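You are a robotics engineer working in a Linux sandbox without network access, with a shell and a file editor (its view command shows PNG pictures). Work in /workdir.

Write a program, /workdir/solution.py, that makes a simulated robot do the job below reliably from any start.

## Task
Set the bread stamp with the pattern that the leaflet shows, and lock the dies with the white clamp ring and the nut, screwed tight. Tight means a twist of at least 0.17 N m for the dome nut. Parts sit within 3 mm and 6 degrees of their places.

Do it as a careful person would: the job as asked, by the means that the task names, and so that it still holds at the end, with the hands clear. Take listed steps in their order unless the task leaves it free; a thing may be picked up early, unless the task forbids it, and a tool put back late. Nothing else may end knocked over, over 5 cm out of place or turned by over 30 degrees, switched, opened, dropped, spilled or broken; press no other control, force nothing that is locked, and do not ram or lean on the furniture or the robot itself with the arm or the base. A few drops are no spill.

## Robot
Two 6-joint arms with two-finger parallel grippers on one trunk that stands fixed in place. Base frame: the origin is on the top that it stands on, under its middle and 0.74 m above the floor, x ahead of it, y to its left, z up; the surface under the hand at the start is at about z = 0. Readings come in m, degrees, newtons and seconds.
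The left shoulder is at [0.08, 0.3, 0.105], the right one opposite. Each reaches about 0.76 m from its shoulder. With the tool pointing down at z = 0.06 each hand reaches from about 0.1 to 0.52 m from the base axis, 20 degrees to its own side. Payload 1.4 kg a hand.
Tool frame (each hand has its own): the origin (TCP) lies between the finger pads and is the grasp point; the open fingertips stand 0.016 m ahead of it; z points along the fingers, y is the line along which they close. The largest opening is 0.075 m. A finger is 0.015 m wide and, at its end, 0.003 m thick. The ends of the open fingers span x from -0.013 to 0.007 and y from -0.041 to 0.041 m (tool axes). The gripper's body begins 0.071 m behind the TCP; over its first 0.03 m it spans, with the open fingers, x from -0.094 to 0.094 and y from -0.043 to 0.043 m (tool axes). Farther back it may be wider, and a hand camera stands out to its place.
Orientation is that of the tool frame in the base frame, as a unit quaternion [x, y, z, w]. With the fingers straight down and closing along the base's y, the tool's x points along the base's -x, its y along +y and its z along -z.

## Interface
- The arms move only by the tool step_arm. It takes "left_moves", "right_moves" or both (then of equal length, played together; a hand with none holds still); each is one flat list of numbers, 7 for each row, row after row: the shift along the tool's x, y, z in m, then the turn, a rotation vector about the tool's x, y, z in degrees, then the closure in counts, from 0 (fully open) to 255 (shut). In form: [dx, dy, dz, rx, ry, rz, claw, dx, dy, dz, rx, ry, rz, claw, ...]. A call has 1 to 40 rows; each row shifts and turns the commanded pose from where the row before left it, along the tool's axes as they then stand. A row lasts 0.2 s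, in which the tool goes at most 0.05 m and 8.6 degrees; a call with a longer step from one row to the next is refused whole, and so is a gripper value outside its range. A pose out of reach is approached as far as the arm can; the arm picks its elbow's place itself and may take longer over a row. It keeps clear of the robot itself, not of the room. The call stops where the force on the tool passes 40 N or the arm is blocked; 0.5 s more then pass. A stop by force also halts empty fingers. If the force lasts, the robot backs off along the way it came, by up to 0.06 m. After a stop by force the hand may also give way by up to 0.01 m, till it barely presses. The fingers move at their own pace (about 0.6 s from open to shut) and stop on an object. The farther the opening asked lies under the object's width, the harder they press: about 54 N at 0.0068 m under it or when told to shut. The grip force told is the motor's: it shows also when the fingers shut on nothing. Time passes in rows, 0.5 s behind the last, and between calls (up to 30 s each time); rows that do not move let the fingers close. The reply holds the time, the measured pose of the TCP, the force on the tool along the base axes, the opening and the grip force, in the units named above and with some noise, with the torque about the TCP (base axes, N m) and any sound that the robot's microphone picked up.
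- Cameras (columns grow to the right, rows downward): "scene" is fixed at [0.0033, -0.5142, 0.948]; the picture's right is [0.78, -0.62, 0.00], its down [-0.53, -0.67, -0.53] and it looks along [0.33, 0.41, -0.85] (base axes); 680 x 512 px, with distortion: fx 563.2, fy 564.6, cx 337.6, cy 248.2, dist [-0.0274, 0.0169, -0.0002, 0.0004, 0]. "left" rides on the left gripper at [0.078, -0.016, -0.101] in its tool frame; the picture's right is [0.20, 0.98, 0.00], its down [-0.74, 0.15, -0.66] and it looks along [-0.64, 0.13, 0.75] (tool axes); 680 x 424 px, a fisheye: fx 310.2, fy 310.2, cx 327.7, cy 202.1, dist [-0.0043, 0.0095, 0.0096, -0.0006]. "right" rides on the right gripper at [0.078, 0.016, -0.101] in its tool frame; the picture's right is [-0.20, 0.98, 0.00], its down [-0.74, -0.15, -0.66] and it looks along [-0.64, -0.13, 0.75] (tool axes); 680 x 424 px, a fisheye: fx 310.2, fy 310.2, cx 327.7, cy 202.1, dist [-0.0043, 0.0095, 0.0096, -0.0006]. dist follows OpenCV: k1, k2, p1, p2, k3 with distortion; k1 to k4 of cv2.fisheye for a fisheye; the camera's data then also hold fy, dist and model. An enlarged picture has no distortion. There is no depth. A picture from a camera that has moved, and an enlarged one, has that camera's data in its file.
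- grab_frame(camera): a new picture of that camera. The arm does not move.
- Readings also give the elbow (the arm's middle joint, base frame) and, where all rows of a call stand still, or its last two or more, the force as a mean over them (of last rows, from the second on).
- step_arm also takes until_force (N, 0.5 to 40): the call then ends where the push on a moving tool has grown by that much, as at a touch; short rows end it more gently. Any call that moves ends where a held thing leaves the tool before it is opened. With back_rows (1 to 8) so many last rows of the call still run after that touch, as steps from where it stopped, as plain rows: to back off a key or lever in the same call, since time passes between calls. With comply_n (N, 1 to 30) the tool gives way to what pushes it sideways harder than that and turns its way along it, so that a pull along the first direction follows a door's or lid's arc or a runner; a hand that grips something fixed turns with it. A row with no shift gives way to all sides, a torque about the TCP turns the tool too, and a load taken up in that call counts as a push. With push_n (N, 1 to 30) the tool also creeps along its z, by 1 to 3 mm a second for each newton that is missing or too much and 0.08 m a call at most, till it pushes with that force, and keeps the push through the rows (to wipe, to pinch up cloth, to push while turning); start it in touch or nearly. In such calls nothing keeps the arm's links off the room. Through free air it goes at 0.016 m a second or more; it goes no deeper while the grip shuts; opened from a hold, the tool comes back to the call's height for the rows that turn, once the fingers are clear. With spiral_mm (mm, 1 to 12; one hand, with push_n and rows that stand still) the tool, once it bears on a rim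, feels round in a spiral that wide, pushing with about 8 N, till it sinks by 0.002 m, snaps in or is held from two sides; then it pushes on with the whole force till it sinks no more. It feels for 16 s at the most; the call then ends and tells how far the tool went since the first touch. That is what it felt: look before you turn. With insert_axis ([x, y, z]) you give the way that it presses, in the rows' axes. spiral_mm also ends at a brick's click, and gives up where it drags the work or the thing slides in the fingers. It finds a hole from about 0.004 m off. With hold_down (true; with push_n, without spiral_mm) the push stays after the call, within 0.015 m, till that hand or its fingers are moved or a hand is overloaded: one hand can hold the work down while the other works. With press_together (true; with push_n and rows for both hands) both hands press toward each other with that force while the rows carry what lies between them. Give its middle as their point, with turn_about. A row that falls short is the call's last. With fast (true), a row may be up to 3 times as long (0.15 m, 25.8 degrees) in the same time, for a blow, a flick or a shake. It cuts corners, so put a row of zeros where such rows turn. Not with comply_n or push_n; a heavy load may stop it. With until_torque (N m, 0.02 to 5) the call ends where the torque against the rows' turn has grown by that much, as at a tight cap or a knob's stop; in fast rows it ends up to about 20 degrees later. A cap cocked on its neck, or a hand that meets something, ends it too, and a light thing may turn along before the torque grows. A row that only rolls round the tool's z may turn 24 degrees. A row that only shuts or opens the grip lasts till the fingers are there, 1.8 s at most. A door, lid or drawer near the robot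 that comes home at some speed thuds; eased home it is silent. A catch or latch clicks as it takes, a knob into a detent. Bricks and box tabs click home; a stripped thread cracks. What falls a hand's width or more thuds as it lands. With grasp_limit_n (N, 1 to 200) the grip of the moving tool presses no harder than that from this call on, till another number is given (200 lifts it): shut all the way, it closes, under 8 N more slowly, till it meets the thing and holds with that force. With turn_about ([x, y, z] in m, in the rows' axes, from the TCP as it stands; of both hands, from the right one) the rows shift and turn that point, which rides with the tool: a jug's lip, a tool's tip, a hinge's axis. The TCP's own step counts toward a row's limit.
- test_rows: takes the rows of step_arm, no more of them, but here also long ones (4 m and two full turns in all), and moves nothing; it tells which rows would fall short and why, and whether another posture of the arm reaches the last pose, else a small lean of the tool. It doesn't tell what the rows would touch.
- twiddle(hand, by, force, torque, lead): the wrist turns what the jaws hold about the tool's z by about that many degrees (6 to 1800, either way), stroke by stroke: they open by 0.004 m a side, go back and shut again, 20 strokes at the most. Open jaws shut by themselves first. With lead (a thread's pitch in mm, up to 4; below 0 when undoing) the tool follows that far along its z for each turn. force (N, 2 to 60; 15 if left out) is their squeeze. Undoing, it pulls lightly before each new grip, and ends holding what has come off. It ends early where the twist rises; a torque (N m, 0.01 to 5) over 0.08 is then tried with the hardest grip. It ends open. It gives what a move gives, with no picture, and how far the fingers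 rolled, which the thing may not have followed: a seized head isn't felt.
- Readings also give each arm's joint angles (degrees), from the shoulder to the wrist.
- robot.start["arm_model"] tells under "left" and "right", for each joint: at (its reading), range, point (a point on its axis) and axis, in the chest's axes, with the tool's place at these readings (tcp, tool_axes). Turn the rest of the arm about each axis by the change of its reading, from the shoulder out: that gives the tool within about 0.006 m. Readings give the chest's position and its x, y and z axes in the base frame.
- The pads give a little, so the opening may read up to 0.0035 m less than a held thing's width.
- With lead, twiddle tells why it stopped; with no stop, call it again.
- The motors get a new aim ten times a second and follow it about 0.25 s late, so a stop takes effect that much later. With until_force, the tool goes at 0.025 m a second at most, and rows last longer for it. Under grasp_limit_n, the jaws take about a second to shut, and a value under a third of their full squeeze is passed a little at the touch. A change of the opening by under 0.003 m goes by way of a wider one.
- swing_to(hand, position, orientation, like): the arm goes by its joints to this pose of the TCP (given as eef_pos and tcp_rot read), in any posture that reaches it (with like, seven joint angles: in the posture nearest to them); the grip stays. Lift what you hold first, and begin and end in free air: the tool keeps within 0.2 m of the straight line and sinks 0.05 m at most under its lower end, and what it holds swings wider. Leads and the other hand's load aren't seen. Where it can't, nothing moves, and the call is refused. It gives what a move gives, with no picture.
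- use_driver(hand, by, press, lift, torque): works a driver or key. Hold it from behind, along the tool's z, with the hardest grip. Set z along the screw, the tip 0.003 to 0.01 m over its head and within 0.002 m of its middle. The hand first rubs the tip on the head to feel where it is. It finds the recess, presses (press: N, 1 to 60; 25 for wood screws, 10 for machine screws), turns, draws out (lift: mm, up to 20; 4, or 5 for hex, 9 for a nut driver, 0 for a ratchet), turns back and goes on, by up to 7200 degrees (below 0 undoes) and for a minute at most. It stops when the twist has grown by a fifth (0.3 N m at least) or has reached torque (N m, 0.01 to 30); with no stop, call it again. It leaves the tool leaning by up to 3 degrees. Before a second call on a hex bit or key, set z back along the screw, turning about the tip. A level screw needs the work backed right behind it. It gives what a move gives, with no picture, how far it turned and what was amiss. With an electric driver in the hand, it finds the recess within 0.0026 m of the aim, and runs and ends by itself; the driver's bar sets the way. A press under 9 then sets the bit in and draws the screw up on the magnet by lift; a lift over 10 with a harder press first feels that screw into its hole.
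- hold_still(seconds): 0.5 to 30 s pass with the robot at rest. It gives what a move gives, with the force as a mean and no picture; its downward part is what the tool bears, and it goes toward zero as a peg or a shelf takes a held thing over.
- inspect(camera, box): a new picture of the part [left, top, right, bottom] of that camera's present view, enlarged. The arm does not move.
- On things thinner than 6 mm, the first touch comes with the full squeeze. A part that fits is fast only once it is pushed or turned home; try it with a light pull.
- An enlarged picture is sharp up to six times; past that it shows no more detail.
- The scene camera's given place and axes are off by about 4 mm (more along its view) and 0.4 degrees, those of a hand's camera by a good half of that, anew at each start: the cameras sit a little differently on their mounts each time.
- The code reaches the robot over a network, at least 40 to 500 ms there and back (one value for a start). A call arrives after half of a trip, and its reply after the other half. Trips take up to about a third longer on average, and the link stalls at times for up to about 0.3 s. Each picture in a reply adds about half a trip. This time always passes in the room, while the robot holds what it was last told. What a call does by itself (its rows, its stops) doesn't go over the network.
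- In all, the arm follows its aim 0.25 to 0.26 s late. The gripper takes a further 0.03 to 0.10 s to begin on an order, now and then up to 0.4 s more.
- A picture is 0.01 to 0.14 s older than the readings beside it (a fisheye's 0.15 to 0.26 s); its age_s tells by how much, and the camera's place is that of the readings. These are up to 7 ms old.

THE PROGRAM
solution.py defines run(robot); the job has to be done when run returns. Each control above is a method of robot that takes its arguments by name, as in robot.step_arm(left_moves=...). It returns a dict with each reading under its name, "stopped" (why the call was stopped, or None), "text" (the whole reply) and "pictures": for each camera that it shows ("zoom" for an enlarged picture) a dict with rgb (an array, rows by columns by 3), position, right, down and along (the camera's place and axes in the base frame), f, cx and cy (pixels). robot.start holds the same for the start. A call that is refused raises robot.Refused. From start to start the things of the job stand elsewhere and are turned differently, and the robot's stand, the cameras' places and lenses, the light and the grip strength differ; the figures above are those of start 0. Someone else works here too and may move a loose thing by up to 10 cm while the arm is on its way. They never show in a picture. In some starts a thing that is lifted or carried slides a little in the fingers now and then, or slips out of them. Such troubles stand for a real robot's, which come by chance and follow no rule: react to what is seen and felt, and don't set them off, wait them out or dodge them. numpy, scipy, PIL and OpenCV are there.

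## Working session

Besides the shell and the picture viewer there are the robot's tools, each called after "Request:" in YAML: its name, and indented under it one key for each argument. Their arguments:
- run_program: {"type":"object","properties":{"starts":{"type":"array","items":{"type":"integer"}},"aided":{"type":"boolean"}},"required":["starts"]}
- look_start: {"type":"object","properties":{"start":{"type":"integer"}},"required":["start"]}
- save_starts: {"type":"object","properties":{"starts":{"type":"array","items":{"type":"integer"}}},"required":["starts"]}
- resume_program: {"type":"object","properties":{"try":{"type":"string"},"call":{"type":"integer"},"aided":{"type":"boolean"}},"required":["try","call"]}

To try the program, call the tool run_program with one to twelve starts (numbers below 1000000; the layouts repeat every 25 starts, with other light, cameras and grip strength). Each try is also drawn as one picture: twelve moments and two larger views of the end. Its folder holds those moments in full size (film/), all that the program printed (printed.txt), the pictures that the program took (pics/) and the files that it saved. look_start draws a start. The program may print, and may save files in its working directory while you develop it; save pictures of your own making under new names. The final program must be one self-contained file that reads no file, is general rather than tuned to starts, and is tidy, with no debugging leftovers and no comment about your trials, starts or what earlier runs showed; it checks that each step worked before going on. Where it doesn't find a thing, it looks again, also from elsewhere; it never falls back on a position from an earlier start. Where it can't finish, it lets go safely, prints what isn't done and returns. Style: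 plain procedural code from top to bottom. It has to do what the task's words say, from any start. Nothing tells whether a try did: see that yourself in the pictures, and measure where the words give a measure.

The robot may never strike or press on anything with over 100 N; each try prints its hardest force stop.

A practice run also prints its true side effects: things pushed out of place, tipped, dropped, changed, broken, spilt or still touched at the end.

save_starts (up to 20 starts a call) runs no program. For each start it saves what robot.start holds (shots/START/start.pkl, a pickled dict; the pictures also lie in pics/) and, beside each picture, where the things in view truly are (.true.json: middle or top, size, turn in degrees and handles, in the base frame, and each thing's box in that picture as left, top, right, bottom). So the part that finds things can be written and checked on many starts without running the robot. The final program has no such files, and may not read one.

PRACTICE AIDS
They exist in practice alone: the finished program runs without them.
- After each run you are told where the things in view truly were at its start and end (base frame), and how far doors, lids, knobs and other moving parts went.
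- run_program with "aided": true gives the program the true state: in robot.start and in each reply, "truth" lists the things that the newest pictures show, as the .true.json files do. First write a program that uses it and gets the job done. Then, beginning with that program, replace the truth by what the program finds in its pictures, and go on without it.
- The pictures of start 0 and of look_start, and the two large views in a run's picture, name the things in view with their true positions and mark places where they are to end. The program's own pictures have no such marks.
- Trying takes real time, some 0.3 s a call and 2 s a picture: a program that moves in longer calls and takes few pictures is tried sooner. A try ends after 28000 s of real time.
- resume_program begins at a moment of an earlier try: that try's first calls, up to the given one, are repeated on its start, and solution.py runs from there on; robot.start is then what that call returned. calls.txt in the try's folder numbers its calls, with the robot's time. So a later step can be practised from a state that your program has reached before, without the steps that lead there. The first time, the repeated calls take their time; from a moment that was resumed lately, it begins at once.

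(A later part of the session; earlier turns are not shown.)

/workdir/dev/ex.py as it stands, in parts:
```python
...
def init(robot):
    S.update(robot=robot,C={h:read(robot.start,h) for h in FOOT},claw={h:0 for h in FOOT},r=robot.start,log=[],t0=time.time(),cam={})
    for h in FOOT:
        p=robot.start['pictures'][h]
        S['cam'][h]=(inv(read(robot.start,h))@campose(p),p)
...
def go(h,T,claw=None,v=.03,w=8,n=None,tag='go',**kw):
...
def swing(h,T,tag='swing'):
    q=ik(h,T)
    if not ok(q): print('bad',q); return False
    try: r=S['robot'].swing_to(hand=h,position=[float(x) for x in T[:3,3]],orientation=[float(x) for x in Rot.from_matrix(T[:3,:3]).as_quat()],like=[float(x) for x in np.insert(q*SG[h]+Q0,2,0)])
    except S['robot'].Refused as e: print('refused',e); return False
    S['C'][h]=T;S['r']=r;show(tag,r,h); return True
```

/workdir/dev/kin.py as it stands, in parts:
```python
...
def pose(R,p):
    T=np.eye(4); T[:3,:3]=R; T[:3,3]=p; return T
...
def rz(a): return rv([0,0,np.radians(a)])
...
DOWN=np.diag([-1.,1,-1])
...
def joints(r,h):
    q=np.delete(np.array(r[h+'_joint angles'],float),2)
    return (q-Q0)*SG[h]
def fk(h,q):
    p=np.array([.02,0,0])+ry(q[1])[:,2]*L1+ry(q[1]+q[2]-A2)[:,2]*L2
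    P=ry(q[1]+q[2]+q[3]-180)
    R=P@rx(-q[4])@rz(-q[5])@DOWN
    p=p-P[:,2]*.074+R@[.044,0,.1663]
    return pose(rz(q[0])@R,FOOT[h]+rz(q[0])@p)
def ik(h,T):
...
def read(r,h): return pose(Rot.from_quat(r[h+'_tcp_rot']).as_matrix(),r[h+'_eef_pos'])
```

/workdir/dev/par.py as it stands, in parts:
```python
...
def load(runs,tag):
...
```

```bash
cd /workdir; cat src/30_fit.py; cat dev/kin.py dev/ex.py dev/par.py
```

```text
# ---------------------------------------------------------------- fitting a shape to a picture

HUES = {"red": (-15, 13), "brown": (17, 33), "yellow": (36, 66), "brass": (33, 62), "green": (78, 140),
        "blue": (195, 240)}


def make_view(picture, grey):
    """A picture with its colour cast taken out, and the camera's pose as reported."""
    raw = cv2.GaussianBlur(picture["rgb"].astype(np.float32), (0, 0), 0.7)
    burnt = ramp(raw.min(2, keepdims=True), 200, 250)
    rgb = (raw / (grey + burnt * (1 - grey))).astype(np.float32)
    axes = np.array([picture["right"], picture["down"], picture["along"]]).T
    return dict(picture, rgb=rgb, hsv=cv2.cvtColor(cv2.GaussianBlur(rgb, (0, 0), 0.7) / 255, cv2.COLOR_RGB2HSV),
                pose=pose(Rotation.from_matrix(axes).as_matrix(), picture["position"]))


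def project(view, points):
    """Pixels of points that are given in the camera's frame."""
    x, y, z = np.moveaxis(np.asarray(points, float), -1, 0)
    k = view.get("dist", (0, 0, 0, 0))
    if view.get("model") == "fisheye":
        r = np.hypot(x, y) + 1e-12
        a = np.minimum(np.arctan2(r, z), 1.5)
        scale = a * (1 + k[0] * a ** 2 + k[1] * a ** 4 + k[2] * a ** 6 + k[3] * a ** 8) / r
    else:
        z = np.maximum(z, 1e-3)
        r2 = np.minimum((x * x + y * y) / (z * z), 3)
        scale = (1 + k[0] * r2 + k[1] * r2 * r2) / z
    return np.stack([view["cx"] + view["f"] * x * scale, view["cy"] + view.get("fy", view["f"]) * y * scale], -1)


def in_picture(view, pixels, border=3):
    return ((pixels >= border) & (pixels < np.array(view["rgb"].shape[1::-1]) - border - 1)).all(-1)


def sample(image, pixels):
    pixels = np.clip(pixels, -1e4, 1e4).astype(np.float32)
    return cv2.remap(image, pixels[..., 0], pixels[..., 1], cv2.INTER_LINEAR, borderMode=cv2.BORDER_REPLICATE)


def likeness(view, colour):
    """How much each pixel looks like that colour, from 0 to 1."""
    if colour not in view:
        hue, saturation, value = np.moveaxis(view["hsv"], -1, 0)
        if colour in HUES:
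            low, high = HUES[colour]
            like = ramp(abs(wrap(hue - (low + high) / 2)) - (high - low) / 2, 3, -1)
            like = like * ramp(saturation, 0.12, 0.24) * ramp(value, 0.04, 0.1)
        else:
            like = ramp(saturation, 0.36, 0.22)
            if colour == "white":
                like = like * ramp(value, 0.2, 0.95)
        view[colour] = like.astype(np.float32)
    return view[colour]


def hidden(points, shape, T, grow=0.0):
    """Which points (camera frame) lie behind the shape that stands at T."""
    back = inv(T)
    local = apply(back, points)
    rays = unit(back[:3, 3] - local)
    result = np.zeros(len(points), bool)
    for body in (body for part in shape for body in part["solids"]):
        normals, offsets = body["planes"][:, :3], body["planes"][:, 3] - grow
        slope = rays @ normals.T + 1e-12
        cut = -(local @ normals.T + offsets) / slope
        result |= np.where(slope > 0, cut, 1).min(1) > np.where(slope < 0, cut, 0).max(1).clip(0.2 * MM)
    return result


def silhouette(view, shape, T, scale=1.0):
    mask = np.zeros([int(n * scale) for n in view["rgb"].shape[:2]], np.uint8)
    for body in (body for part in shape for body in part["solids"]):
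        pixels = (project(view, apply(T, [body["low"], body["high"]])) + 0.5) * scale - 0.5
        low, high = np.round(np.clip(pixels, -4000, 4000) * 8).astype(np.int32)
        for face in [low, high, *np.stack([low, high, np.roll(high, 1, 0), np.roll(low, 1, 0)], 1)]:
            cv2.fillPoly(mask, [face], 1, shift=3)
    return mask


def edge_points(view, shape, T, blockers, spacing):
    """Points on the visible edges (shape frame), the edges' directions, and which piece each belongs to."""
    eye = inv(T)[:3, 3]
    segments, owner = [], []
    for index, part in enumerate(shape):
        found = [part["edges"]]
        for body in part["solids"]:
            low, high = body["low"], body["high"]
            facing = (np.cross(np.roll(low, -1, 0) - low, high - low) * (eye - low)).sum(1) > 0
            found.append(np.stack([low, high], 1)[facing != np.roll(facing, 1)])
        segments.append(np.concatenate(found))
        owner.append(np.full(len(segments[-1]), index))
    segments, owner = np.concatenate(segments), np.concatenate(owner)
    ends = project(view, apply(T, segments))
    run = np.r_[0, np.cumsum(norm(ends[:, 1] - ends[:, 0], axis=1).clip(1e-3, 2000))]
    index, share = np.divmod(np.interp(np.arange(spacing / 2, run[-1], spacing), run, np.arange(len(run))), 1)
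    index = index.astype(int)
    along = segments[index, 1] - segments[index, 0]
    points = segments[index, 0] + along * share[:, None]
    seen = apply(T, points)
    keep = in_picture(view, project(view, seen)) & ~hidden(seen, shape, T)
    for other, place, grow in blockers:
        keep &= ~hidden(seen, other, place, grow)
    return points[keep], unit(along[keep]), owner[index][keep]


def edge_matches(view, shape, T, points, along, owner, reach):
    """Across each edge point: the normal, and the offsets and weights of the picture's four likeliest edges."""
    pixels = project(view, apply(T, points))
    tangent = unit(project(view, apply(T, points + along * 1e-4)) - pixels)
    normal = np.c_[tangent[:, 1], -tangent[:, 0]]
    steps = np.arange(-reach - 4, reach + 5.0)
    line = pixels[:, None] + normal[:, None] * steps[:, None]
    profile = sum(sample(view["rgb"], line + k * tangent[:, None]) for k in (-1.5, 0, 1.5)) / 3
    change = norm(profile[:, 2:] - profile[:, :-2], axis=2) / (profile[:, 1:-1].mean(2) + 60)
    before, middle, after = change[:, 2:-4], change[:, 3:-3], change[:, 4:-2]
    weight = np.sqrt(ramp(middle, 0.025, 0.2)) * (middle >= before) * (middle > after)
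    for index, part in enumerate(shape):
        mine = owner == index
        if part["colour"] in HUES and mine.any():
            like = sample(likeness(view, part["colour"]), line[mine])
            maybe = 0.1 + 0.9 * np.maximum(like, ramp(profile[mine].max(2), 215, 250))
            covered = sample(silhouette(view, [part], T), line[mine][:, [reach + 1, reach + 7]]) > 0
            for side, cut in enumerate((slice(1, -7), slice(7, -1))):
                weight[mine] *= np.where(covered[:, side, None], maybe[:, cut], 1 - 0.6 * like[:, cut])
    weight *= in_picture(view, line[:, 4:-4])
    offset = steps[4:-4] + 0.5 * (before - after) / np.minimum(before - 2 * middle + after, -1e-6)
    best = np.argsort(-weight, axis=1)[:, :4]
    return normal, np.take_along_axis(offset, best, 1), np.take_along_axis(weight, best, 1)


def fit(view, shape, T, blockers=(), spread=(0.01, 3.0), reaches=(24, 12, 5, 3)):
    """Refine the pose T (camera frame) on the picture's edges.

    spread tells how far T may be off (m, degrees). Returns the pose and the share of its edges that were found.
    """
    first, random, share = T, np.random.default_rng(0), 0.0
    scale = np.repeat([spread[0], np.radians(spread[1])], 3)
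    for reach in reaches:
        points, along, owner = edge_points(view, shape, T, blockers, 9 if reach > 6 else 4)
        if len(points) < 20:
            return T, 0.0
        normal, offset, weight = edge_matches(view, shape, T, points, along, owner, reach)
        seen = apply(T, points)
        pull = view["f"] / seen[:, 2:] * np.c_[normal, -(normal * seen[:, :2]).sum(1) / seen[:, 2]]
        J = np.c_[pull, np.cross(seen - T[:3, 3], pull)] * scale
        prior = np.r_[first[:3, 3] - T[:3, 3], np.radians(turn_of(first @ inv(T)))] / scale
        x = np.zeros((40 if reach > 6 else 1, 6))
        scatter = np.linalg.cholesky(inv(J.T @ J / len(J) / (0.25 * reach) ** 2 + np.eye(6)))
        x[1:] = random.normal(size=(len(x) - 1, 6)) @ scatter.T
        for width in np.geomspace(0.3 * reach + 0.6, 0.06 * reach + 0.9, 8):
            miss = offset - (x @ J.T)[:, :, None]
            trust = weight / (1 + (miss / width) ** 2) ** 2
            pick = trust.argmax(2)[:, :, None]
            trust, miss = (np.take_along_axis(a, pick, 2)[:, :, 0] for a in (trust, miss))
            stiff = 8 * width ** 2
            system = (trust[:, None] * J.T) @ J + stiff * np.eye(6)
            x += np.linalg.solve(system, ((trust * miss) @ J + stiff * (prior - x))[:, :, None])[:, :, 0]
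        best = np.argmax(trust.sum(1) - 0.5 * ((x - prior) ** 2).sum(1))
        step, share = x[best] * scale, np.mean(ramp(trust[best], 0, 0.25))
        T = pose(turn(*np.degrees(step[3:]))[:3, :3] @ T[:3, :3], T[:3, 3] + step[:3])
    return T, share


def align(view, shape, guesses, blockers, reach):
    """Slide each guessed pose across the picture, by up to reach (m), onto the shape's colour. Best first."""
    scale = 0.25
    free = np.ones_like(silhouette(view, [], None, scale), np.float32)
    for other, place, _ in blockers:
        free[silhouette(view, other, place, scale) > 0] = 0
    like = cv2.resize(likeness(view, shape[0]["colour"]), free.shape[::-1], interpolation=cv2.INTER_AREA)
    pad = int(np.clip(reach * view["f"] * scale / max(guesses[0][2, 3], 0.05), 2, 120))
    like, free = np.pad(like * free, pad), np.pad(free, pad)
    results = []
    for T in guesses:
        inside = silhouette(view, shape, T, scale).astype(np.float32)
        band = cv2.dilate(inside, np.ones((3, 3)), iterations=2 + int(0.06 * np.sqrt(inside.sum()))) - inside
        means = [(cv2.matchTemplate(like, m, cv2.TM_CCORR) + rest * 0.15 * m.sum())
                 / (cv2.matchTemplate(free, m, cv2.TM_CCORR) + 0.15 * m.sum() + 1) for m, rest in ((inside, 0), (band, 0.5))]
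        _, score, _, at = cv2.minMaxLoc(means[0] - means[1])
        moved = T[:3, 3] + np.r_[np.array(at) - pad, 0] * T[2, 3] / (view["f"] * scale)
        results.append((score, pose(T[:3, :3], unit(moved) * norm(T[:3, 3]))))
    return [T for _, T in sorted(results, key=lambda result: -result[0])]


import numpy as np
from scipy.spatial.transform import Rotation as Rot
def pose(R,p):
    T=np.eye(4); T[:3,:3]=R; T[:3,3]=p; return T
def rv(v): return Rot.from_rotvec(v).as_matrix()
def rx(a): return rv([np.radians(a),0,0])
def ry(a): return rv([0,np.radians(a),0])
def rz(a): return rv([0,0,np.radians(a)])
inv=np.linalg.inv
DOWN=np.diag([-1.,1,-1])
FOOT={'left':np.array([.06,.3,.105]),'right':np.array([.06,-.3,.105])}
SG={'left':np.array([-1,1,1,1,-1,-1.]),'right':np.ones(6)}
Q0=np.array([0,0,0,0,90,0.])
L1=.264; L2=np.hypot(.245,.06); A2=np.degrees(np.arctan2(.06,.245))
def joints(r,h):
    q=np.delete(np.array(r[h+'_joint angles'],float),2)
    return (q-Q0)*SG[h]
def fk(h,q):
    p=np.array([.02,0,0])+ry(q[1])[:,2]*L1+ry(q[1]+q[2]-A2)[:,2]*L2
    P=ry(q[1]+q[2]+q[3]-180)
    R=P@rx(-q[4])@rz(-q[5])@DOWN
    p=p-P[:,2]*.074+R@[.044,0,.1663]
    return pose(rz(q[0])@R,FOOT[h]+rz(q[0])@p)
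def ik(h,T):
    w=T[:3,3]-T[:3,:3]@[.044,0,.1663]-FOOT[h]
    a=np.degrees(np.arctan2(w[1],w[0]))
    ph,b,c=Rot.from_matrix(rz(-a)@T[:3,:3]@DOWN).as_euler('YXZ',degrees=True)
    w=rz(-a)@w+ry(ph)[:,2]*.074-[.02,0,0]
    d=np.hypot(w[0],w[2])
    k=(d*d-L1*L1-L2*L2)/(2*L1*L2)
    if abs(k)>1: return None
    e=np.arccos(k)
    s=np.degrees(np.arctan2(w[0],w[2])-np.arctan2(L2*np.sin(e),L1+L2*np.cos(e)))
    e=np.degrees(e)+A2
    return np.array([a,s,e,ph+180-s-e,-b,-c])
def read(r,h): return pose(Rot.from_quat(r[h+'_tcp_rot']).as_matrix(),r[h+'_eef_pos'])
import time,pickle,cv2
np.set_printoptions(precision=2,suppress=True,linewidth=200)
S={}
def init(robot):
    S.update(robot=robot,C={h:read(robot.start,h) for h in FOOT},claw={h:0 for h in FOOT},r=robot.start,log=[],t0=time.time(),cam={})
    for h in FOOT:
        p=robot.start['pictures'][h]
        S['cam'][h]=(inv(read(robot.start,h))@campose(p),p)
def campose(p): return pose(Rot.from_matrix(np.array([p['right'],p['down'],p['along']]).T).as_matrix(),p['position'])
def show(tag,r,h):
    C=S['C'][h]; T=read(r,h); q=ik(h,T); qc=ik(h,C)
    print(tag,'t',r['time'],r['stopped'],'dp',(T[:3,3]-C[:3,3])*1000,'dq',q-qc if q is not None and qc is not None else None,'q',joints(r,h),'F',r[h+'_wrist_force'],r[h+'_moment'],'w',r[h+'_width'],r[h+'_gripper_force'],'real',round(time.time()-S['t0'],1))
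def go(h,T,claw=None,v=.03,w=8,n=None,tag='go',**kw):
    if claw is not None: S['claw'][h]=claw
    C=S['C'][h]; D=inv(C)@T; a=Rot.from_matrix(D[:3,:3]).as_rotvec()
    n=n or int(max(1,np.ceil(np.linalg.norm(D[:3,3])/v),np.ceil(np.degrees(np.linalg.norm(a))/w)))
    rows=[];P=np.eye(4)
    for i in range(1,n+1):
        N=pose(rv(a*i/n),D[:3,3]*i/n); d=inv(P)@N; P=N
        rows+=list(d[:3,3])+list(Rot.from_matrix(d[:3,:3]).as_rotvec(degrees=True))+[S['claw'][h]]
    r=S['robot'].step_arm(**{h+'_moves':[float(x) for x in rows]},**kw)
    S['C'][h]=T; S['r']=r; show(tag,r,h); return r
def fish(p,X):
    X=np.atleast_2d(X); r=np.hypot(X[:,0],X[:,1])+1e-12; t=np.arctan2(r,X[:,2]); k=p['dist']
    td=t*(1+k[0]*t**2+k[1]*t**4+k[2]*t**6+k[3]*t**8)
    return np.c_[p['cx']+p['f']*td*X[:,0]/r,p['cy']+p['fy']*td*X[:,1]/r]
def snap(tag,h,P=None,rad=.07,box=None):
    if P is None and box is None: r=S['robot'].grab_frame(camera=h); p=r['pictures'][h]
    else:
        if box is None:
            M,p=S['cam'][h]; X=(inv(read(S['r'],h)@M)@np.r_[P,1])[:3]
            u,v=fish(p,X)[0]; s=p['f']*np.arctan(rad/np.linalg.norm(X))
            box=[int(u-s),int(v-s),int(u+s),int(v+s)]
        try: r=S['robot'].inspect(camera=h,box=box)
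        except S['robot'].Refused as e: print('refused',box,e); return
        p=r['pictures']['zoom']
    print(tag,box,p['rgb'].shape,p['f'],p['cx'],p['cy'],p['along'],[k for k in r if k not in('pictures','text','stopped')][:3],round(time.time()-S['t0'],1))
    S['log'].append(dict(tag=tag,h=h,pic=p,r={k:v for k,v in S['r'].items() if k!='pictures'},truth=r.get('truth')))
    return r
import sys
LO=np.array([-145,-86,5,-86,-86,-115.]);HI=np.array([145,116,172,86,86,115.])
def ok(q): return q is not None and (q>LO).all() and (q<HI).all()
def swing(h,T,tag='swing'):
    q=ik(h,T)
    if not ok(q): print('bad',q); return False
    try: r=S['robot'].swing_to(hand=h,position=[float(x) for x in T[:3,3]],orientation=[float(x) for x in Rot.from_matrix(T[:3,:3]).as_quat()],like=[float(x) for x in np.insert(q*SG[h]+Q0,2,0)])
    except S['robot'].Refused as e: print('refused',e); return False
    S['C'][h]=T;S['r']=r;show(tag,r,h); return True
import sys,pickle,time,glob
for f in ('10_base','20_shape_tools','30_fit'): exec(open(f'/workdir/src/{f}.py').read())
sys.path.insert(0,'/workdir/dev'); import kin
np.set_printoptions(precision=2,suppress=True,linewidth=200)
def die(d,kind):
    a=np.linspace(-1,1,int(d.get('n',7)))*np.radians(d['ha'])
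    B=np.r_[[[d['xi'],-d['wi']]],np.c_[d['ro']*np.cos(a),d['ro']*np.sin(a)],[[d['xi'],d['wi']]]]-[33,0]
    sl=.15
    if kind=='red': P=circle(d['rr'],32,x=d['rc'])
    elif kind=='yellow': P=circle(d['sr'],16,d['sr2'],d['sc']); sl=2
    else:
        t=np.arange(16)*np.pi/8; P=np.c_[d['lc']+d['la']*np.cos(t),d['lb']*np.sign(np.sin(t))*abs(np.sin(t))**d['lp']]
    E=[loop(level(B,0)),loop(level(B,d['h'])),loop(level(P,d['H']-(d['rch'] if kind=='red' else 0))),loop(level(P,d['h2']))]
    if kind=='red': E.append(loop(level(circle(d['ri'],24,x=d['rc']),d['H']-d['rch'])))
    return [piece(kind,[prism(B,0,d['h']),prism(P,d['h'],d['H']-(d['rch'] if kind=='red' else 0),sl)],E)]
def head(d,kind):
    E=[loop(level(circle(r,n),z)) for r,n,z in ((56,72,d['zr']),(56,72,d['zb']),(d['ri'],72,d['zr']),(d['rh1'],24,d['zh']))]
    S=[prism(circle(56,72),d['zb'],0),prism(circle(d['rh'],24),0,d['zh']-1.2)]
    for k in range(6):
        R=turn(0,0,30+60*k)
        E.append(apply(R,np.array([[[13,0,d['z1']],[46,0,d['z1']]],[[15,d['w0'],d['z0']],[44,d['w0'],d['z0']]],[[15,-d['w0'],d['z0']],[44,-d['w0'],d['z0']]]])*MM))
    return [piece('brown',S,E),piece('steel',[prism(circle(d['rs'],24),d['zh'],d['zs']-.9)],[loop(level(circle(d['rs2'],12),d['zs']))])]
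def ring(d,kind):
    P=circle(d['r'],32,d['r2']); Q=circle(d['r']-d['c'],32,d['r2']-d['c'])
    return [piece('white',[prism(P,0,d['h']-d['c'],.9)],[loop(level(P,0)),loop(level(P,d['h']-d['c'])),loop(level(circle(d['rh'],16),d['h']))])]
def nut(d,kind):
    P=circle(d['r'],40,d['r2'])
    return [piece('brass',[prism(P,0,d['h'],1),solid(level(circle(d['d0'],20),d['h']),level(circle(d['d1'],20),d['h']+3))],[loop(level(P,0)),loop(level(P,d['h']))])]
def finger(d,w):
    out=[]
    for s in (1,-1):
        st=[np.array([[d[f'f{i}'],s*(w/2+d[f'i{i}']),d[f'z{i}']],[d[f'f{i}'],s*(w/2+d[f'o{i}']),d[f'z{i}']],[d[f'b{i}'],s*(w/2+d[f'p{i}']),d[f'z{i}']],[d[f'b{i}'],s*(w/2+d[f'i{i}']),d[f'z{i}']]])*MM for i in range(3)]
        out.append(piece('grey',[solid(st[0],st[1]),solid(st[1],st[2])],[loop(st[0])]))
    return out
FD=dict(z0=16,f0=6,b0=-5,i0=0,o0=2.5,p0=2.5,z1=-8,f1=7,b1=-23,i1=.3,o1=7.5,p1=6,z2=-50,f2=9,b2=-58,i2=2,o2=28,p2=20)
def grey_of(p):
    im=p['rgb'].reshape(-1,3)[::7].astype(float)+1; im=im[(im.min(1)>.72*im.max(1))&(im.max(1)<245)]
    return np.median(im/im.mean(1,keepdims=True),0)
def draw(view,items,k=1,blockers=()):
    im=cv2.resize(view['rgb'][:,:,::-1].clip(0,255).astype(np.uint8),None,fx=k,fy=k,interpolation=cv2.INTER_CUBIC if k>1 else cv2.INTER_AREA)
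    for shape,T in items:
        for u in project(view,apply(T,edge_points(view,shape,T,blockers,5/k)[0])): cv2.circle(im,tuple(np.round(((u+.5)*k-.5)*16).astype(int)),12,(255,255,0),-1,cv2.LINE_AA,4)
    return im
def bundle(V,fn,d,free,reaches,damp=1.,spread=(.01,5)):
    from scipy.spatial import cKDTree
    for reach in reaches:
        H=np.eye(len(free))*damp;g=np.zeros(len(free)); SH={}
        for v in V:
            view=v['view']; k=v['kind']
            if k not in SH: SH[k]=[fn(d,k)]+[fn({**d,f:d[f]+.05},k) for f in free]
            sh=SH[k][0]
            v['T'],v['q']=fit(view,sh,v['T'],v['bl'],spread,(reach,)); T=v['T']
            P,A,O=edge_points(view,sh,T,v['bl'],4); n,off,w=edge_matches(view,sh,T,P,A,O,reach)
            tr=w/(1+(off/(.3*reach))**2)**2; j=tr.argmax(1); r=off[np.arange(len(j)),j]; w=tr.max(1); r=np.where(w>0,r,0)
            u=project(view,apply(T,P)); K=[]
            for s2 in SH[k][1:]:
                P2,A2,_=edge_points(view,s2,T,(),2); i=cKDTree(np.c_[P2,A2*.002]).query(np.c_[P,A*.002])[1]
                D=P2[i]-P; D-=A2[i]*(D*A2[i]).sum(1)[:,None]; w=w*(norm(D,axis=1)<.0004)
                K.append(((project(view,apply(T,P+D))-u)*n).sum(1)/.05)
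            K=np.stack(K,1); seen=apply(T,P)
            pull=view['f']/seen[:,2:]*np.c_[n,-(n*seen[:,:2]).sum(1)/seen[:,2]]; J=np.c_[pull,np.cross(seen-T[:3,3],pull)]*np.repeat([spread[0],np.radians(spread[1])],3)
            W=np.sqrt(w)[:,None]; v['lin']=(J*W,K*W,r*W[:,0])
        for grp in set(v.get('grp',id(v)) for v in V):
            J,K,r=(np.concatenate(x) for x in zip(*[v['lin'] for v in V if v.get('grp',id(v))==grp]))
            Pj=np.linalg.solve(J.T@J+np.eye(6),J.T@K)
            H+=K.T@K-K.T@J@Pj; g+=K.T@r-Pj.T@(J.T@r)
        x=np.linalg.solve(H,g)
        for f,y in zip(free,x): d[f]+=y
    print({f:round(float(d[f]),2) for f in d},np.array([v['q'] for v in V]))
def load(runs,tag):
    V=[]
    for run in runs:
        for l in pickle.load(open(f'/workdir/runs/{run}/log.pkl','rb')):
            if l['tag']!=tag: continue
            view=make_view(l['pic'],grey_of(l['pic'])); G=kin.read(l['r'],l['h']); w=l['r'][l['h']+'_width']*1000
            V.append(dict(view=view,G=G,h=l['h'],run=run,w=w,P=l.get('P'),truth=l['truth'],bl=[(finger(FD,w),inv(view['pose'])@G,.003)]))
    return V
```

View /workdir/start0/pics/000_scene.png

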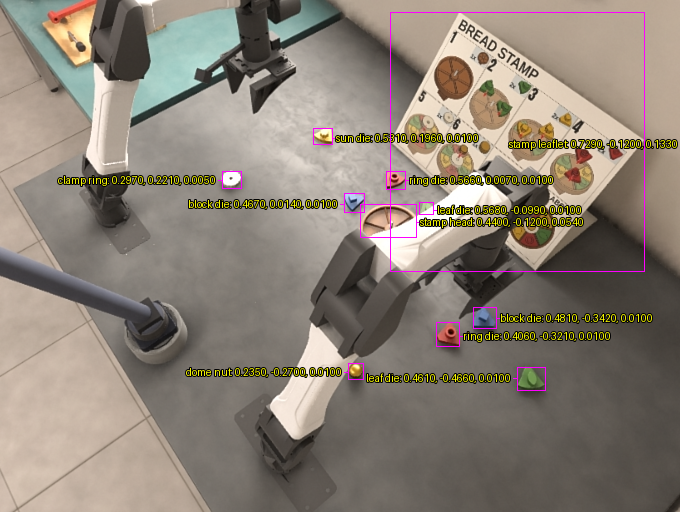

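View /workdir/dev/leaflet.png

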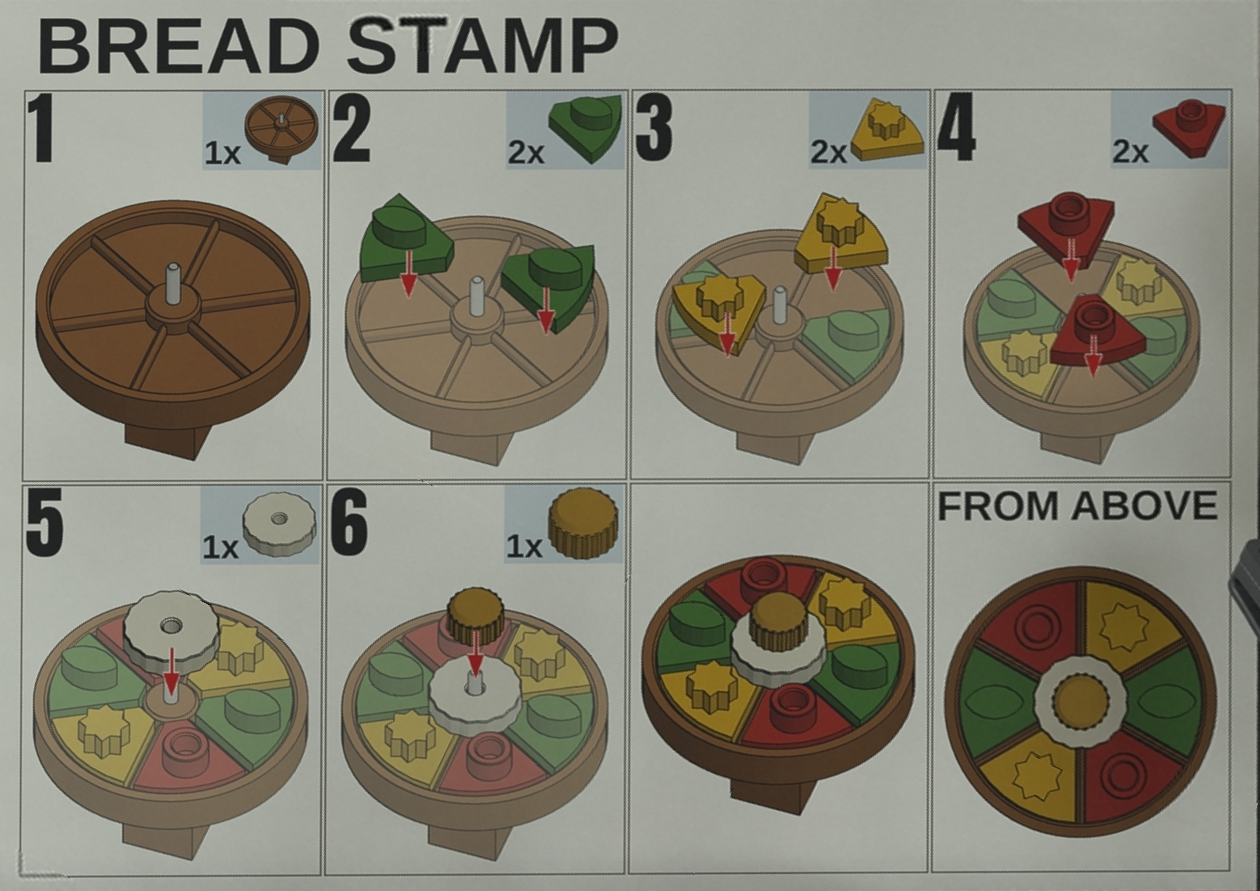

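```bash
cd /workdir; cat solution.py | tail -50; cat dev/g2.py dev/g3.py dev/f2.py dev/k1.py dev/reach.py; ls runs/008_start4 runs/008_start4/pics | head -60; cat shots/0/pics/000_scene.true.json | head -c 2500
```

```text
    n=n or int(max(1,np.ceil(np.linalg.norm(D[:3,3])/v),np.ceil(np.degrees(np.linalg.norm(a))/w)))
    rows=[];P=np.eye(4)
    for i in range(1,n+1):
        N=pose(rv(a*i/n),D[:3,3]*i/n); d=inv(P)@N; P=N
        rows+=list(d[:3,3])+list(Rot.from_matrix(d[:3,:3]).as_rotvec(degrees=True))+[S['claw'][h]]
    r=S['robot'].step_arm(**{h+'_moves':[float(x) for x in rows]},**kw)
    S['C'][h]=T; S['r']=r; show(tag,r,h); return r
def fish(p,X):
    X=np.atleast_2d(X); r=np.hypot(X[:,0],X[:,1])+1e-12; t=np.arctan2(r,X[:,2]); k=p['dist']
    td=t*(1+k[0]*t**2+k[1]*t**4+k[2]*t**6+k[3]*t**8)
    return np.c_[p['cx']+p['f']*td*X[:,0]/r,p['cy']+p['fy']*td*X[:,1]/r]
def snap(tag,h,P=None,rad=.07,box=None):
    if P is None and box is None: r=S['robot'].grab_frame(camera=h); p=r['pictures'][h]
    else:
        if box is None:
            M,p=S['cam'][h]; X=(inv(read(S['r'],h)@M)@np.r_[P,1])[:3]
            u,v=fish(p,X)[0]; s=p['f']*np.arctan(rad/np.linalg.norm(X))
            box=[int(u-s),int(v-s),int(u+s),int(v+s)]
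        try: r=S['robot'].inspect(camera=h,box=box)
        except S['robot'].Refused as e: print('refused',box,e); return
        p=r['pictures']['zoom']
    print(tag,box,p['rgb'].shape,p['f'],p['cx'],p['cy'],p['along'],[k for k in r if k not in('pictures','text','stopped')][:3],round(time.time()-S['t0'],1))
    S['log'].append(dict(tag=tag,h=h,pic=p,r={k:v for k,v in S['r'].items() if k!='pictures'},truth=r.get('truth')))
    return r
import sys
LO=np.array([-145,-86,5,-86,-86,-115.]);HI=np.array([145,116,172,86,86,115.])
def ok(q): return q is not None and (q>LO).all() and (q<HI).all()
def swing(h,T,tag='swing'):
    q=ik(h,T)
    if not ok(q): print('bad',q); return False
    try: r=S['robot'].swing_to(hand=h,position=[float(x) for x in T[:3,3]],orientation=[float(x) for x in Rot.from_matrix(T[:3,:3]).as_quat()],like=[float(x) for x in np.insert(q*SG[h]+Q0,2,0)])
    except S['robot'].Refused as e: print('refused',e); return False
    S['C'][h]=T;S['r']=r;show(tag,r,h); return True
def run(robot):
    sys.stdout=open('out.txt','w')
    init(robot)
    swing('left',pose(DOWN,[.33,.12,.13]))
    for yaw in (0,45,90):
        swing('left',pose(rz(-yaw)@DOWN,[.33,.12,.13]))
        if yaw==0:
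            for T in (pose(rz(60)@ry(-45)@DOWN,[.36,-.17,.2]),pose(rz(80)@ry(-50)@DOWN,[.36,-.17,.2])): swing('right',T)
            go('right',S['C']['right'])
        snap('side','right',[.35,.12,.22],.16); snap('tip','right',[.335,.12,.145],.045)
    p=robot.start['pictures']['scene']
    swing('right',pose(DOWN,[.33,-.3,.15]))
    swing('right',pose(DOWN,[.31,-.12,.15]))
    for c in (0,110,170,245):
        go('right',S['C']['right'],claw=c); snap('fing','right',box=[225,75,445,275]); snap('fing','right',box=[290,115,380,205])
    pickle.dump(S['log'],open('log.pkl','wb'))
    sys.stdout.flush()
from par import *
V=load(('007_start4','007_start29','006_start4','006_start29','006_start54'),'head')
d=dict(zr=8,zb=-9,ri=51.6,rh=11.5,rh1=10.3,zh=8.5,rs=3,rs2=2.1,zs=30.1,z1=5.4,w0=1.5,z0=3.8)
sh=head(d,0); W=shift(.34,-.12,.074)@turn(0,0,-90); t=time.time()
for v in V:
    v['kind']=0; view=v['view']
    T=align(view,sh,[inv(view['pose'])@W],v['bl'],.03)[0]
    v['T'],v['q']=fit(view,sh,T,v['bl'])
print((time.time()-t)/len(V),np.array([v['q'] for v in V]))
V=[v for v in V if v['q']>.5]
bundle(V,head,d,[k for k in d if k!='zr'],[4,4,3,3,2])
sh=head(d,0)
cv2.imwrite('/workdir/dev/a.jpg',np.hstack([draw(V[i]['view'],[(sh,V[i]['T'])],1,V[i]['bl']) for i in (1,7,-1)]))
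pickle.dump([dict(G=v['G'],h=v['h'],run=v['run'],W=W,seen=v['view']['pose']@v['T'],kind='head') for v in V],open('/workdir/dev/obs_head.pkl','wb'))
from par import *
import json
V=load(('007_start4','007_start29'),'obj')
TR=json.load(open('/workdir/shots/4/pics/000_scene.true.json'))['things']
K={'ring die':'red','leaf die':'green','sun die':'yellow','clamp ring':'ring','dome nut':'nut'}
dd=dict(ro=50,ha=27.7,xi=12,wi=4.7,h=8.5,h2=8.5,H=19.5,rr=9.5,rc=2,ri=5.5,rch=.6,sr=10.5,sr2=8,sc=2,lc=2,la=12,lb=6.5,lp=1.3)
dr=dict(r=20,r2=19.2,c=.6,h=10,rh=4.1)
dn=dict(r=12,r2=11.2,h=12,d0=11,d1=9.5)
for v in V:
    t=min(TR,key=lambda t:norm(np.array(t['centre'])-v['P'])); k=v['kind']=K[t['name']]; view=v['view']
    sh=ring(dr,0) if k=='ring' else nut(dn,0) if k=='nut' else die(dd,k)
    v['W']=W=shift(*t['centre'][:2],0)@turn(0,0,t['yaw'])@shift(.002 if 'die' in t['name'] else 0,0,0)
    T=align(view,sh,[inv(view['pose'])@W],v['bl'],.03)[0]
    v['T'],v['q']=max([fit(view,sh,T@turn(0,0,a),v['bl']) for a in (-7,0,7)],key=lambda r:r[1])
print([(v['kind'][:2],round(float(v['q']),2)) for v in V])
V=[v for v in V if v['q']>.35]
bundle([v for v in V if v['kind'] in HUES],die,dd,[k for k in dd if k!='ro'],[12,12,8,8,6,6,4,4,3,3,2])
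bundle([v for v in V if v['kind']=='ring'],ring,dr,[k for k in dr if k not in('r','c')],[8,8,6,6,4,4,3,3,2])
bundle([v for v in V if v['kind']=='nut'],nut,dn,['r2','h'],[8,8,6,6,4,4,3,3,2])
I=[]
for v in V:
    k=v['kind']; sh=ring(dr,0) if k=='ring' else nut(dn,0) if k=='nut' else die(dd,k)
    if sum(a==k for a,_ in I)<(2 if k in('green','ring','nut') else 1):
        u=project(v['view'],apply(v['T'],[0,0,.01])); I.append((k,cv2.getRectSubPix(draw(v['view'],[(sh,v['T'])],1.25,v['bl']),(450,450),tuple(u*1.25))))
I=[i for _,i in I]
cv2.imwrite('/workdir/dev/a.jpg',np.vstack([np.hstack(I[:4]),np.hstack(I[4:8])]))
pickle.dump([dict(G=v['G'],h=v['h'],run=v['run'],W=v['W'],seen=v['view']['pose']@v['T'],kind=v['kind']) for v in V if v['q']>.6],open('/workdir/dev/obs_obj.pkl','wb'))
from par import *
V=load(('006_start4','006_start29','006_start54','008_start4'),'fing')
V=[v for v in V if v['w']>1 and (v['w']<30 or v['view']['f']<1500)]
d=dict(FD)
for v in V:
    v['kind']=v['w']; v['bl']=[]; v['T0']=v['T']=inv(v['view']['pose'])@v['G']; v['grp']=v['run'][4:]+v['h']
def sync():
    for g in sorted(set(v['grp'] for v in V)):
        v=[v for v in V if v['grp']==g and v['w']>70][-1]
        T,q=fit(v['view'],finger(d,v['w']),v['T0'],(),(.003,.2),(24,12,5,3)); D=inv(v['T0'])@T
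        for u in V:
            if u['grp']==g: u['T']=u['T0']@D
        yield g,D[:3,3]*1000,turn_of(D),round(q,2)
for R in ([14]*2,[12]*2,[8]*2,[6]*2,[5]*2,[4]*2,[3]*2):
    out=list(sync())
    import io,contextlib
    with contextlib.redirect_stdout(io.StringIO()) as f: bundle(V,finger,d,['b0','o0','z1','f1','b1','i1','o1','b2','i2','o2'],R,5,(.0001,.02))
print(f.getvalue())
for o in out: print(*o)
cv2.imwrite('/workdir/dev/a.jpg',np.hstack([draw(V[i]['view'],[(finger(d,V[i]['w']),V[i]['T'])]) for i in (3,-6,-1)]))
from par import *
from scipy.optimize import least_squares
O=pickle.load(open('obs_head.pkl','rb'))+pickle.load(open('obs_obj.pkl','rb'))
for run in ('007_start4','007_start29'):
  for h in ('right','left'):
    V=[o for o in O if o['run'][4:]==run[4:] and o['h']==h]
    def res(x,show=False):
        r=[]
        for o in V:
            G=shift(*x[9:12]*MM)@kin.fk(h,kin.ik(h,o['G'])+x[:6])@shift(*x[6:9]*MM); S=G@inv(o['G'])@o['seen']
            e=np.r_[(S[:3,3]-o['W'][:3,3])*1000,turn_of(S@inv(o['W']))]
            if o['kind'] in('nut','ring'): e[5]=0
            if show: print(o['kind'][:4],np.round(kin.ik(h,o['G'])[[0,1,5]]),e.round(1),((o['seen'][:3,3]-o['W'][:3,3])*1000).round(1))
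            r+=list(e*np.r_[1,1,1,2,2,2]*(.3 if o['kind']=='nut' else 1))
        return np.r_[r,x[:6]/5,x[6:9]/2,x[9:]/20]
    s=least_squares(res,np.zeros(12),loss='soft_l1'); print(run,h,s.x,np.std(s.fun)); res(s.x,h=='right' and run[-1]=='4')
from par import *
import json
LO=np.array([-145,-86,17,-84,-84,-114.]);HI=np.array([145,116,170,84,84,114.])
def mintilt(h,P,yaws=range(-110,111,10)):
    a=bearing(np.array(P)-kin.FOOT[h])
    for t in sorted(range(-60,76,3),key=abs):
        ys=[]
        for y in yaws:
            T=shift(*P)@turn(0,0,a)@turn(0,-t,0)@turn(0,0,y)@pose(kin.DOWN)@shift(0,0,-.011)
            q=kin.ik(h,T)
            if q is not None and (q>LO).all() and (q<HI).all() and q[2]>32: ys.append(y)
        if ys: return t
for s in range(25):
    T={}
    for s2 in (s,s+25):
      for c in ['scene','right','left']:
        if s2<40:
          for t in json.load(open(f'/workdir/shots/{s2}/pics/000_{c}.true.json'))['things']: T[(t['name'],tuple(t['centre']))]=t
    H=[t for t in T.values() if 'head' in t['name']][0]; Lf=[t for t in T.values() if 'leaflet' in t['name']][0]
    WH=shift(*H['centre'][:2],.0745)@turn(0,0,H['yaw']); WL=shift(*Lf['centre'][:2],0)@turn(0,0,Lf['yaw'])@shift(0,-.0965,0)
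    out=[]
    for t in T.values():
        if 'stamp' in t['name'] or 'block' in t['name']: continue
        m=[mintilt(h,[*t['centre'][:2],.014]) for h in kin.FOOT]
        ph=apply(inv(WH),t['centre']); pl=apply(inv(WL),t['centre'])
        if min(abs(x) if x is not None else 99 for x in m)>0 or abs(ph[:2]).max()<.11 or (pl[1]>-.07 and abs(pl[0])<.25) or norm(t['centre'])<.17: out.append(f"{t['name'][:4]}{m} h{(ph[:2]*100).round()} l{(pl[:2]*100).round()} m{norm(t['centre']):.2f}")
    print(s,'stud',[mintilt(h,apply(WH,[0,0,.045]),[0]) for h in kin.FOOT],'pock',[max(mintilt(h,apply(WH@turn(0,0,60*k),[.035,0,.025]),[0]) for k in range(6)) for h in kin.FOOT],' | '.join(out).replace('.]',']').replace('. ',' '))
runs/008_start4:
calls.txt
film
film.png
log.pkl
out.txt
pics
printed.txt
solution.py

runs/008_start4/pics:
000_left.json
000_left.png
000_right.json
000_right.png
000_scene.json
000_scene.png
007_zoom.json
007_zoom.png
008_zoom.json
008_zoom.png
010_zoom.json
010_zoom.png
011_zoom.json
011_zoom.png
013_zoom.json
013_zoom.png
014_zoom.json
014_zoom.png
019_zoom.json
019_zoom.png
020_zoom.json
020_zoom.png
023_zoom.json
023_zoom.png
024_zoom.json
024_zoom.png
026_zoom.json
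026_zoom.png
027_zoom.json
027_zoom.png
029_zoom.json
029_zoom.png
030_zoom.json
030_zoom.png
{"time_s": 0.0, "things": [{"name": "ring die", "centre": [0.566, 0.007, 0.01], "size": [0.038, 0.046, 0.02], "yaw": -100.0, "tilt": 0, "foot_top_z": [0.0, 0.02], "box": [386, 171, 405, 189]}, {"name": "leaf die", "centre": [0.568, -0.099, 0.01], "size": [0.038, 0.046, 0.02], "yaw": -116.0, "tilt": 0, "foot_top_z": [0.0, 0.02], "box": [419, 202, 433, 214]}, {"name": "sun die", "centre": [0.352, -0.216, 0.01], "size": [0.038, 0.046, 0.02], "yaw": -81.0, "tilt": 0, "foot_top_z": [0.0, 0.02]}, {"name": "sun die", "centre": [0.531, 0.196, 0.01], "size": [0.038, 0.046, 0.02], "yaw": -155.0, "tilt": 0, "foot_top_z": [0.0, 0.02], "box": [313, 128, 332, 144]}, {"name": "leaf die", "centre": [0.461, -0.466, 0.01], "size": [0.038, 0.046, 0.02], "yaw": -128.0, "tilt": 0, "foot_top_z": [0.0, 0.02], "box": [517, 367, 545, 390]}, {"name": "ring die", "centre": [0.406, -0.321, 0.01], "size": [0.038, 0.046, 0.02], "yaw": -22.0, "tilt": 0, "foot_top_z": [0.0, 0.02], "box": [436, 322, 459, 346]}, {"name": "clamp ring", "centre": [0.297, 0.221, 0.005], "size": [0.04, 0.04, 0.01], "yaw": 136.0, "tilt": 0, "foot_top_z": [0.0, 0.01], "box": [222, 171, 241, 188]}, {"name": "dome nut", "centre": [0.235, -0.27, 0.01], "size": [0.024, 0.024, 0.02], "yaw": 54.0, "tilt": 0, "foot_top_z": [0.0, 0.02], "box": [348, 363, 363, 379]}, {"name": "block die", "centre": [0.481, -0.342, 0.01], "size": [0.038, 0.046, 0.02], "yaw": 110.0, "tilt": 0, "foot_top_z": [0.0, 0.02], "box": [473, 307, 496, 328]}, {"name": "stamp head", "centre": [0.44, -0.12, 0.054], "size": [0.112, 0.112, 0.099], "yaw": -90.0, "tilt": 0, "foot_top_z": [0.005, 0.104], "box": [360, 204, 416, 237]}, {"name": "block die", "centre": [0.467, 0.014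, 0.01], "size": [0.038, 0.046, 0.02], "yaw": 160.0, "tilt": 0, "foot_top_z": [0.0, 0.02], "box": [344, 193, 364, 212]}, {"name": "stamp leaflet", "centre": [0.729, -0.12, 0.133], "size": [0.42, 0.193, 0.265], "yaw": -90.0, "tilt": 0, "foot_top_z": [0.0, 0.265], "box": [390, 12, 644, 271]}]}
```

```bash
cd /workdir; cat > dev/t1.py <<'E'
import pickle,json,numpy as np,cv2
Z=set();C=set()
for s in range(40):
    st=pickle.load(open(f'shots/{s}/start.pkl','rb'))
    C.add(json.dumps([st['arm_model']['right']['joints'][0]['point'] if 'joints' in st['arm_model']['right'] else 0,np.round(st['chest position'],3).tolist()]))
    for t in json.load(open(f'shots/{s}/pics/000_scene.true.json'))['things']: Z.add((t['name'],tuple(t['foot_top_z']),tuple(t['size'])))
print(C,Z); print(st['arm_model']['right'])
L=pickle.load(open('runs/007_start4/log.pkl','rb'))
H=[l['pic']['rgb'][:,:,::-1] for l in L if l['tag']=='head']
I=[cv2.imread(f'runs/008_start4/pics/{n}_zoom.png') for n in('007','013')]+[H[1],H[7]]
cv2.imwrite('dev/a.jpg',np.vstack([np.hstack(I[:2]),np.hstack(I[2:])]))
E
python dev/t1.py
```

```text
{'[0, [-0.0, 0.0, 0.105]]', '[0, [0.0, 0.0, 0.105]]', '[0, [0.0, -0.0, 0.105]]', '[0, [-0.0, -0.0, 0.105]]'} {('block die', (0.0, 0.02), (0.038, 0.046, 0.02)), ('clamp ring', (0.0, 0.01), (0.04, 0.04, 0.01)), ('stamp leaflet', (0.0, 0.265), (0.42, 0.193, 0.265)), ('stamp head', (0.005, 0.104), (0.112, 0.112, 0.099)), ('ring die', (0.0, 0.02), (0.038, 0.046, 0.02)), ('dome nut', (0.0, 0.02), (0.024, 0.024, 0.02)), ('leaf die', (0.0, 0.02), (0.038, 0.046, 0.02)), ('sun die', (0.0, 0.02), (0.038, 0.046, 0.02))}
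{'at': [0.22, 24.87, 0.0, 72.87, 81.87, 89.54, 0.72], 'range': [[-148.0, 173.0], [-88.0, 118.0], [0.0, 0.0], [2.0, 175.0], [-88.0, 88.0], [2.0, 178.0], [-118.0, 118.0]], 'point': [[0.06, -0.3, -0.0409], [0.08, -0.2999, 0.0], [0.08, -0.2999, 0.0], [0.191, -0.2995, 0.2396], [0.4419, -0.2985, 0.266], [0.4819, -0.2984, 0.1923], [0.4426, -0.2982, 0.1567]], 'axis': [[0.0, 0.0, 1.0], [-0.0039, 1.0, 0.0], [0.0, 0.0, 0.0], [-0.0039, 1.0, 0.0], [-0.0039, 1.0, 0.0], [-1.0, -0.0039, -0.0069], [0.0069, 0.008, -0.9999]], 'slides': [False, False, False, False, False, False, False], 'tcp': [0.3995, -0.2968, 0.0254], 'tool_axes': [[-0.9999, 0.0086, -0.0068], [0.0086, 0.9999, 0.008], [0.0069, 0.008, -0.9999]]}
```

View /workdir/dev/a.jpg

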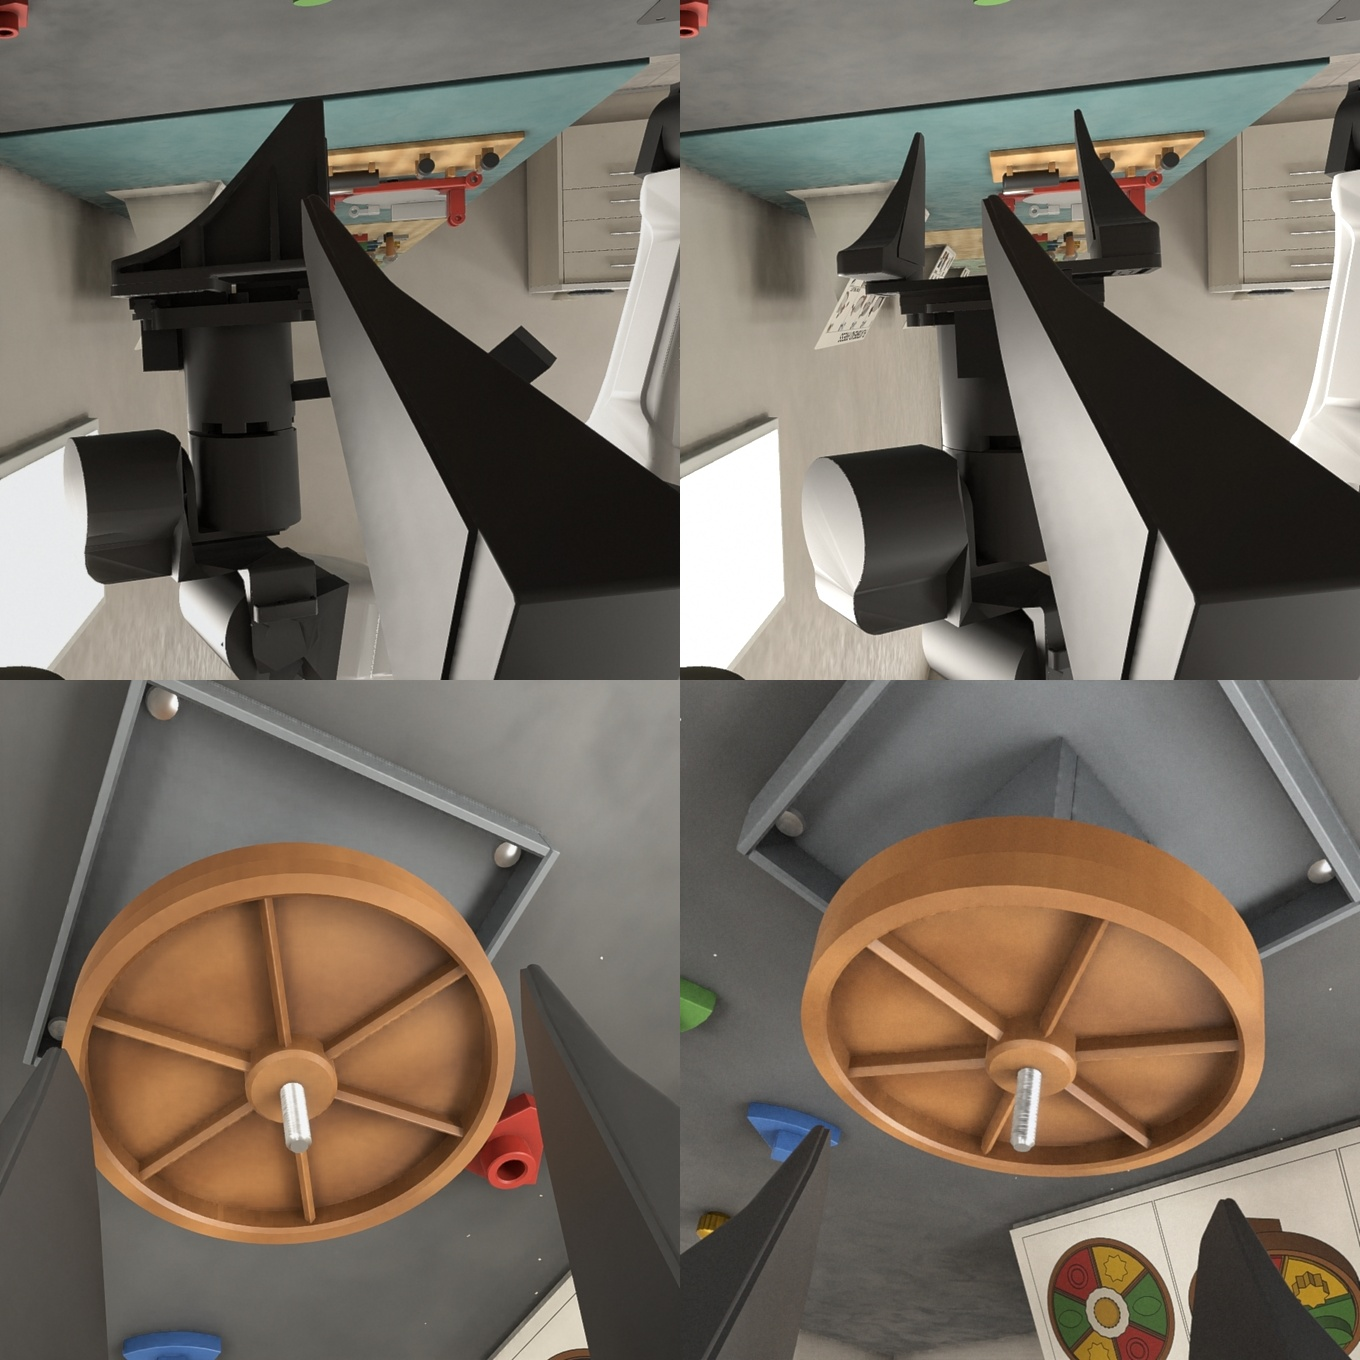

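```bash
cd /workdir; cat > dev/e5.py <<'E'
def run(robot):
    sys.stdout=open('out.txt','w')
    init(robot); h='right'
    T=pose(rz(30)@DOWN,[.38,-.3,.10]); swing(h,T); q0=ik(h,T)
    L=[]
    seq=list(np.arange(0,2.01,.2))+list(np.arange(1.8,-1.01,-.2))+list(np.arange(-.8,1.1,.2))+[-2,0,2,0,5,0,0,-5,0,0]
    for d in seq:
        r=go(h,fk(h,q0+d*np.array([.5,.7,-.7,1,1,1])),n=1)
        L.append((d,ik(h,read(r,h))-q0,joints(r,h)-q0,r['time'],r[h+'_wrist_force'],r[h+'_moment']))
    pickle.dump(L,open('log.pkl','wb'))
    sys.stdout.flush()
E
cat dev/kin.py dev/ex.py dev/e5.py > solution.py
```

```text
(no output)
```

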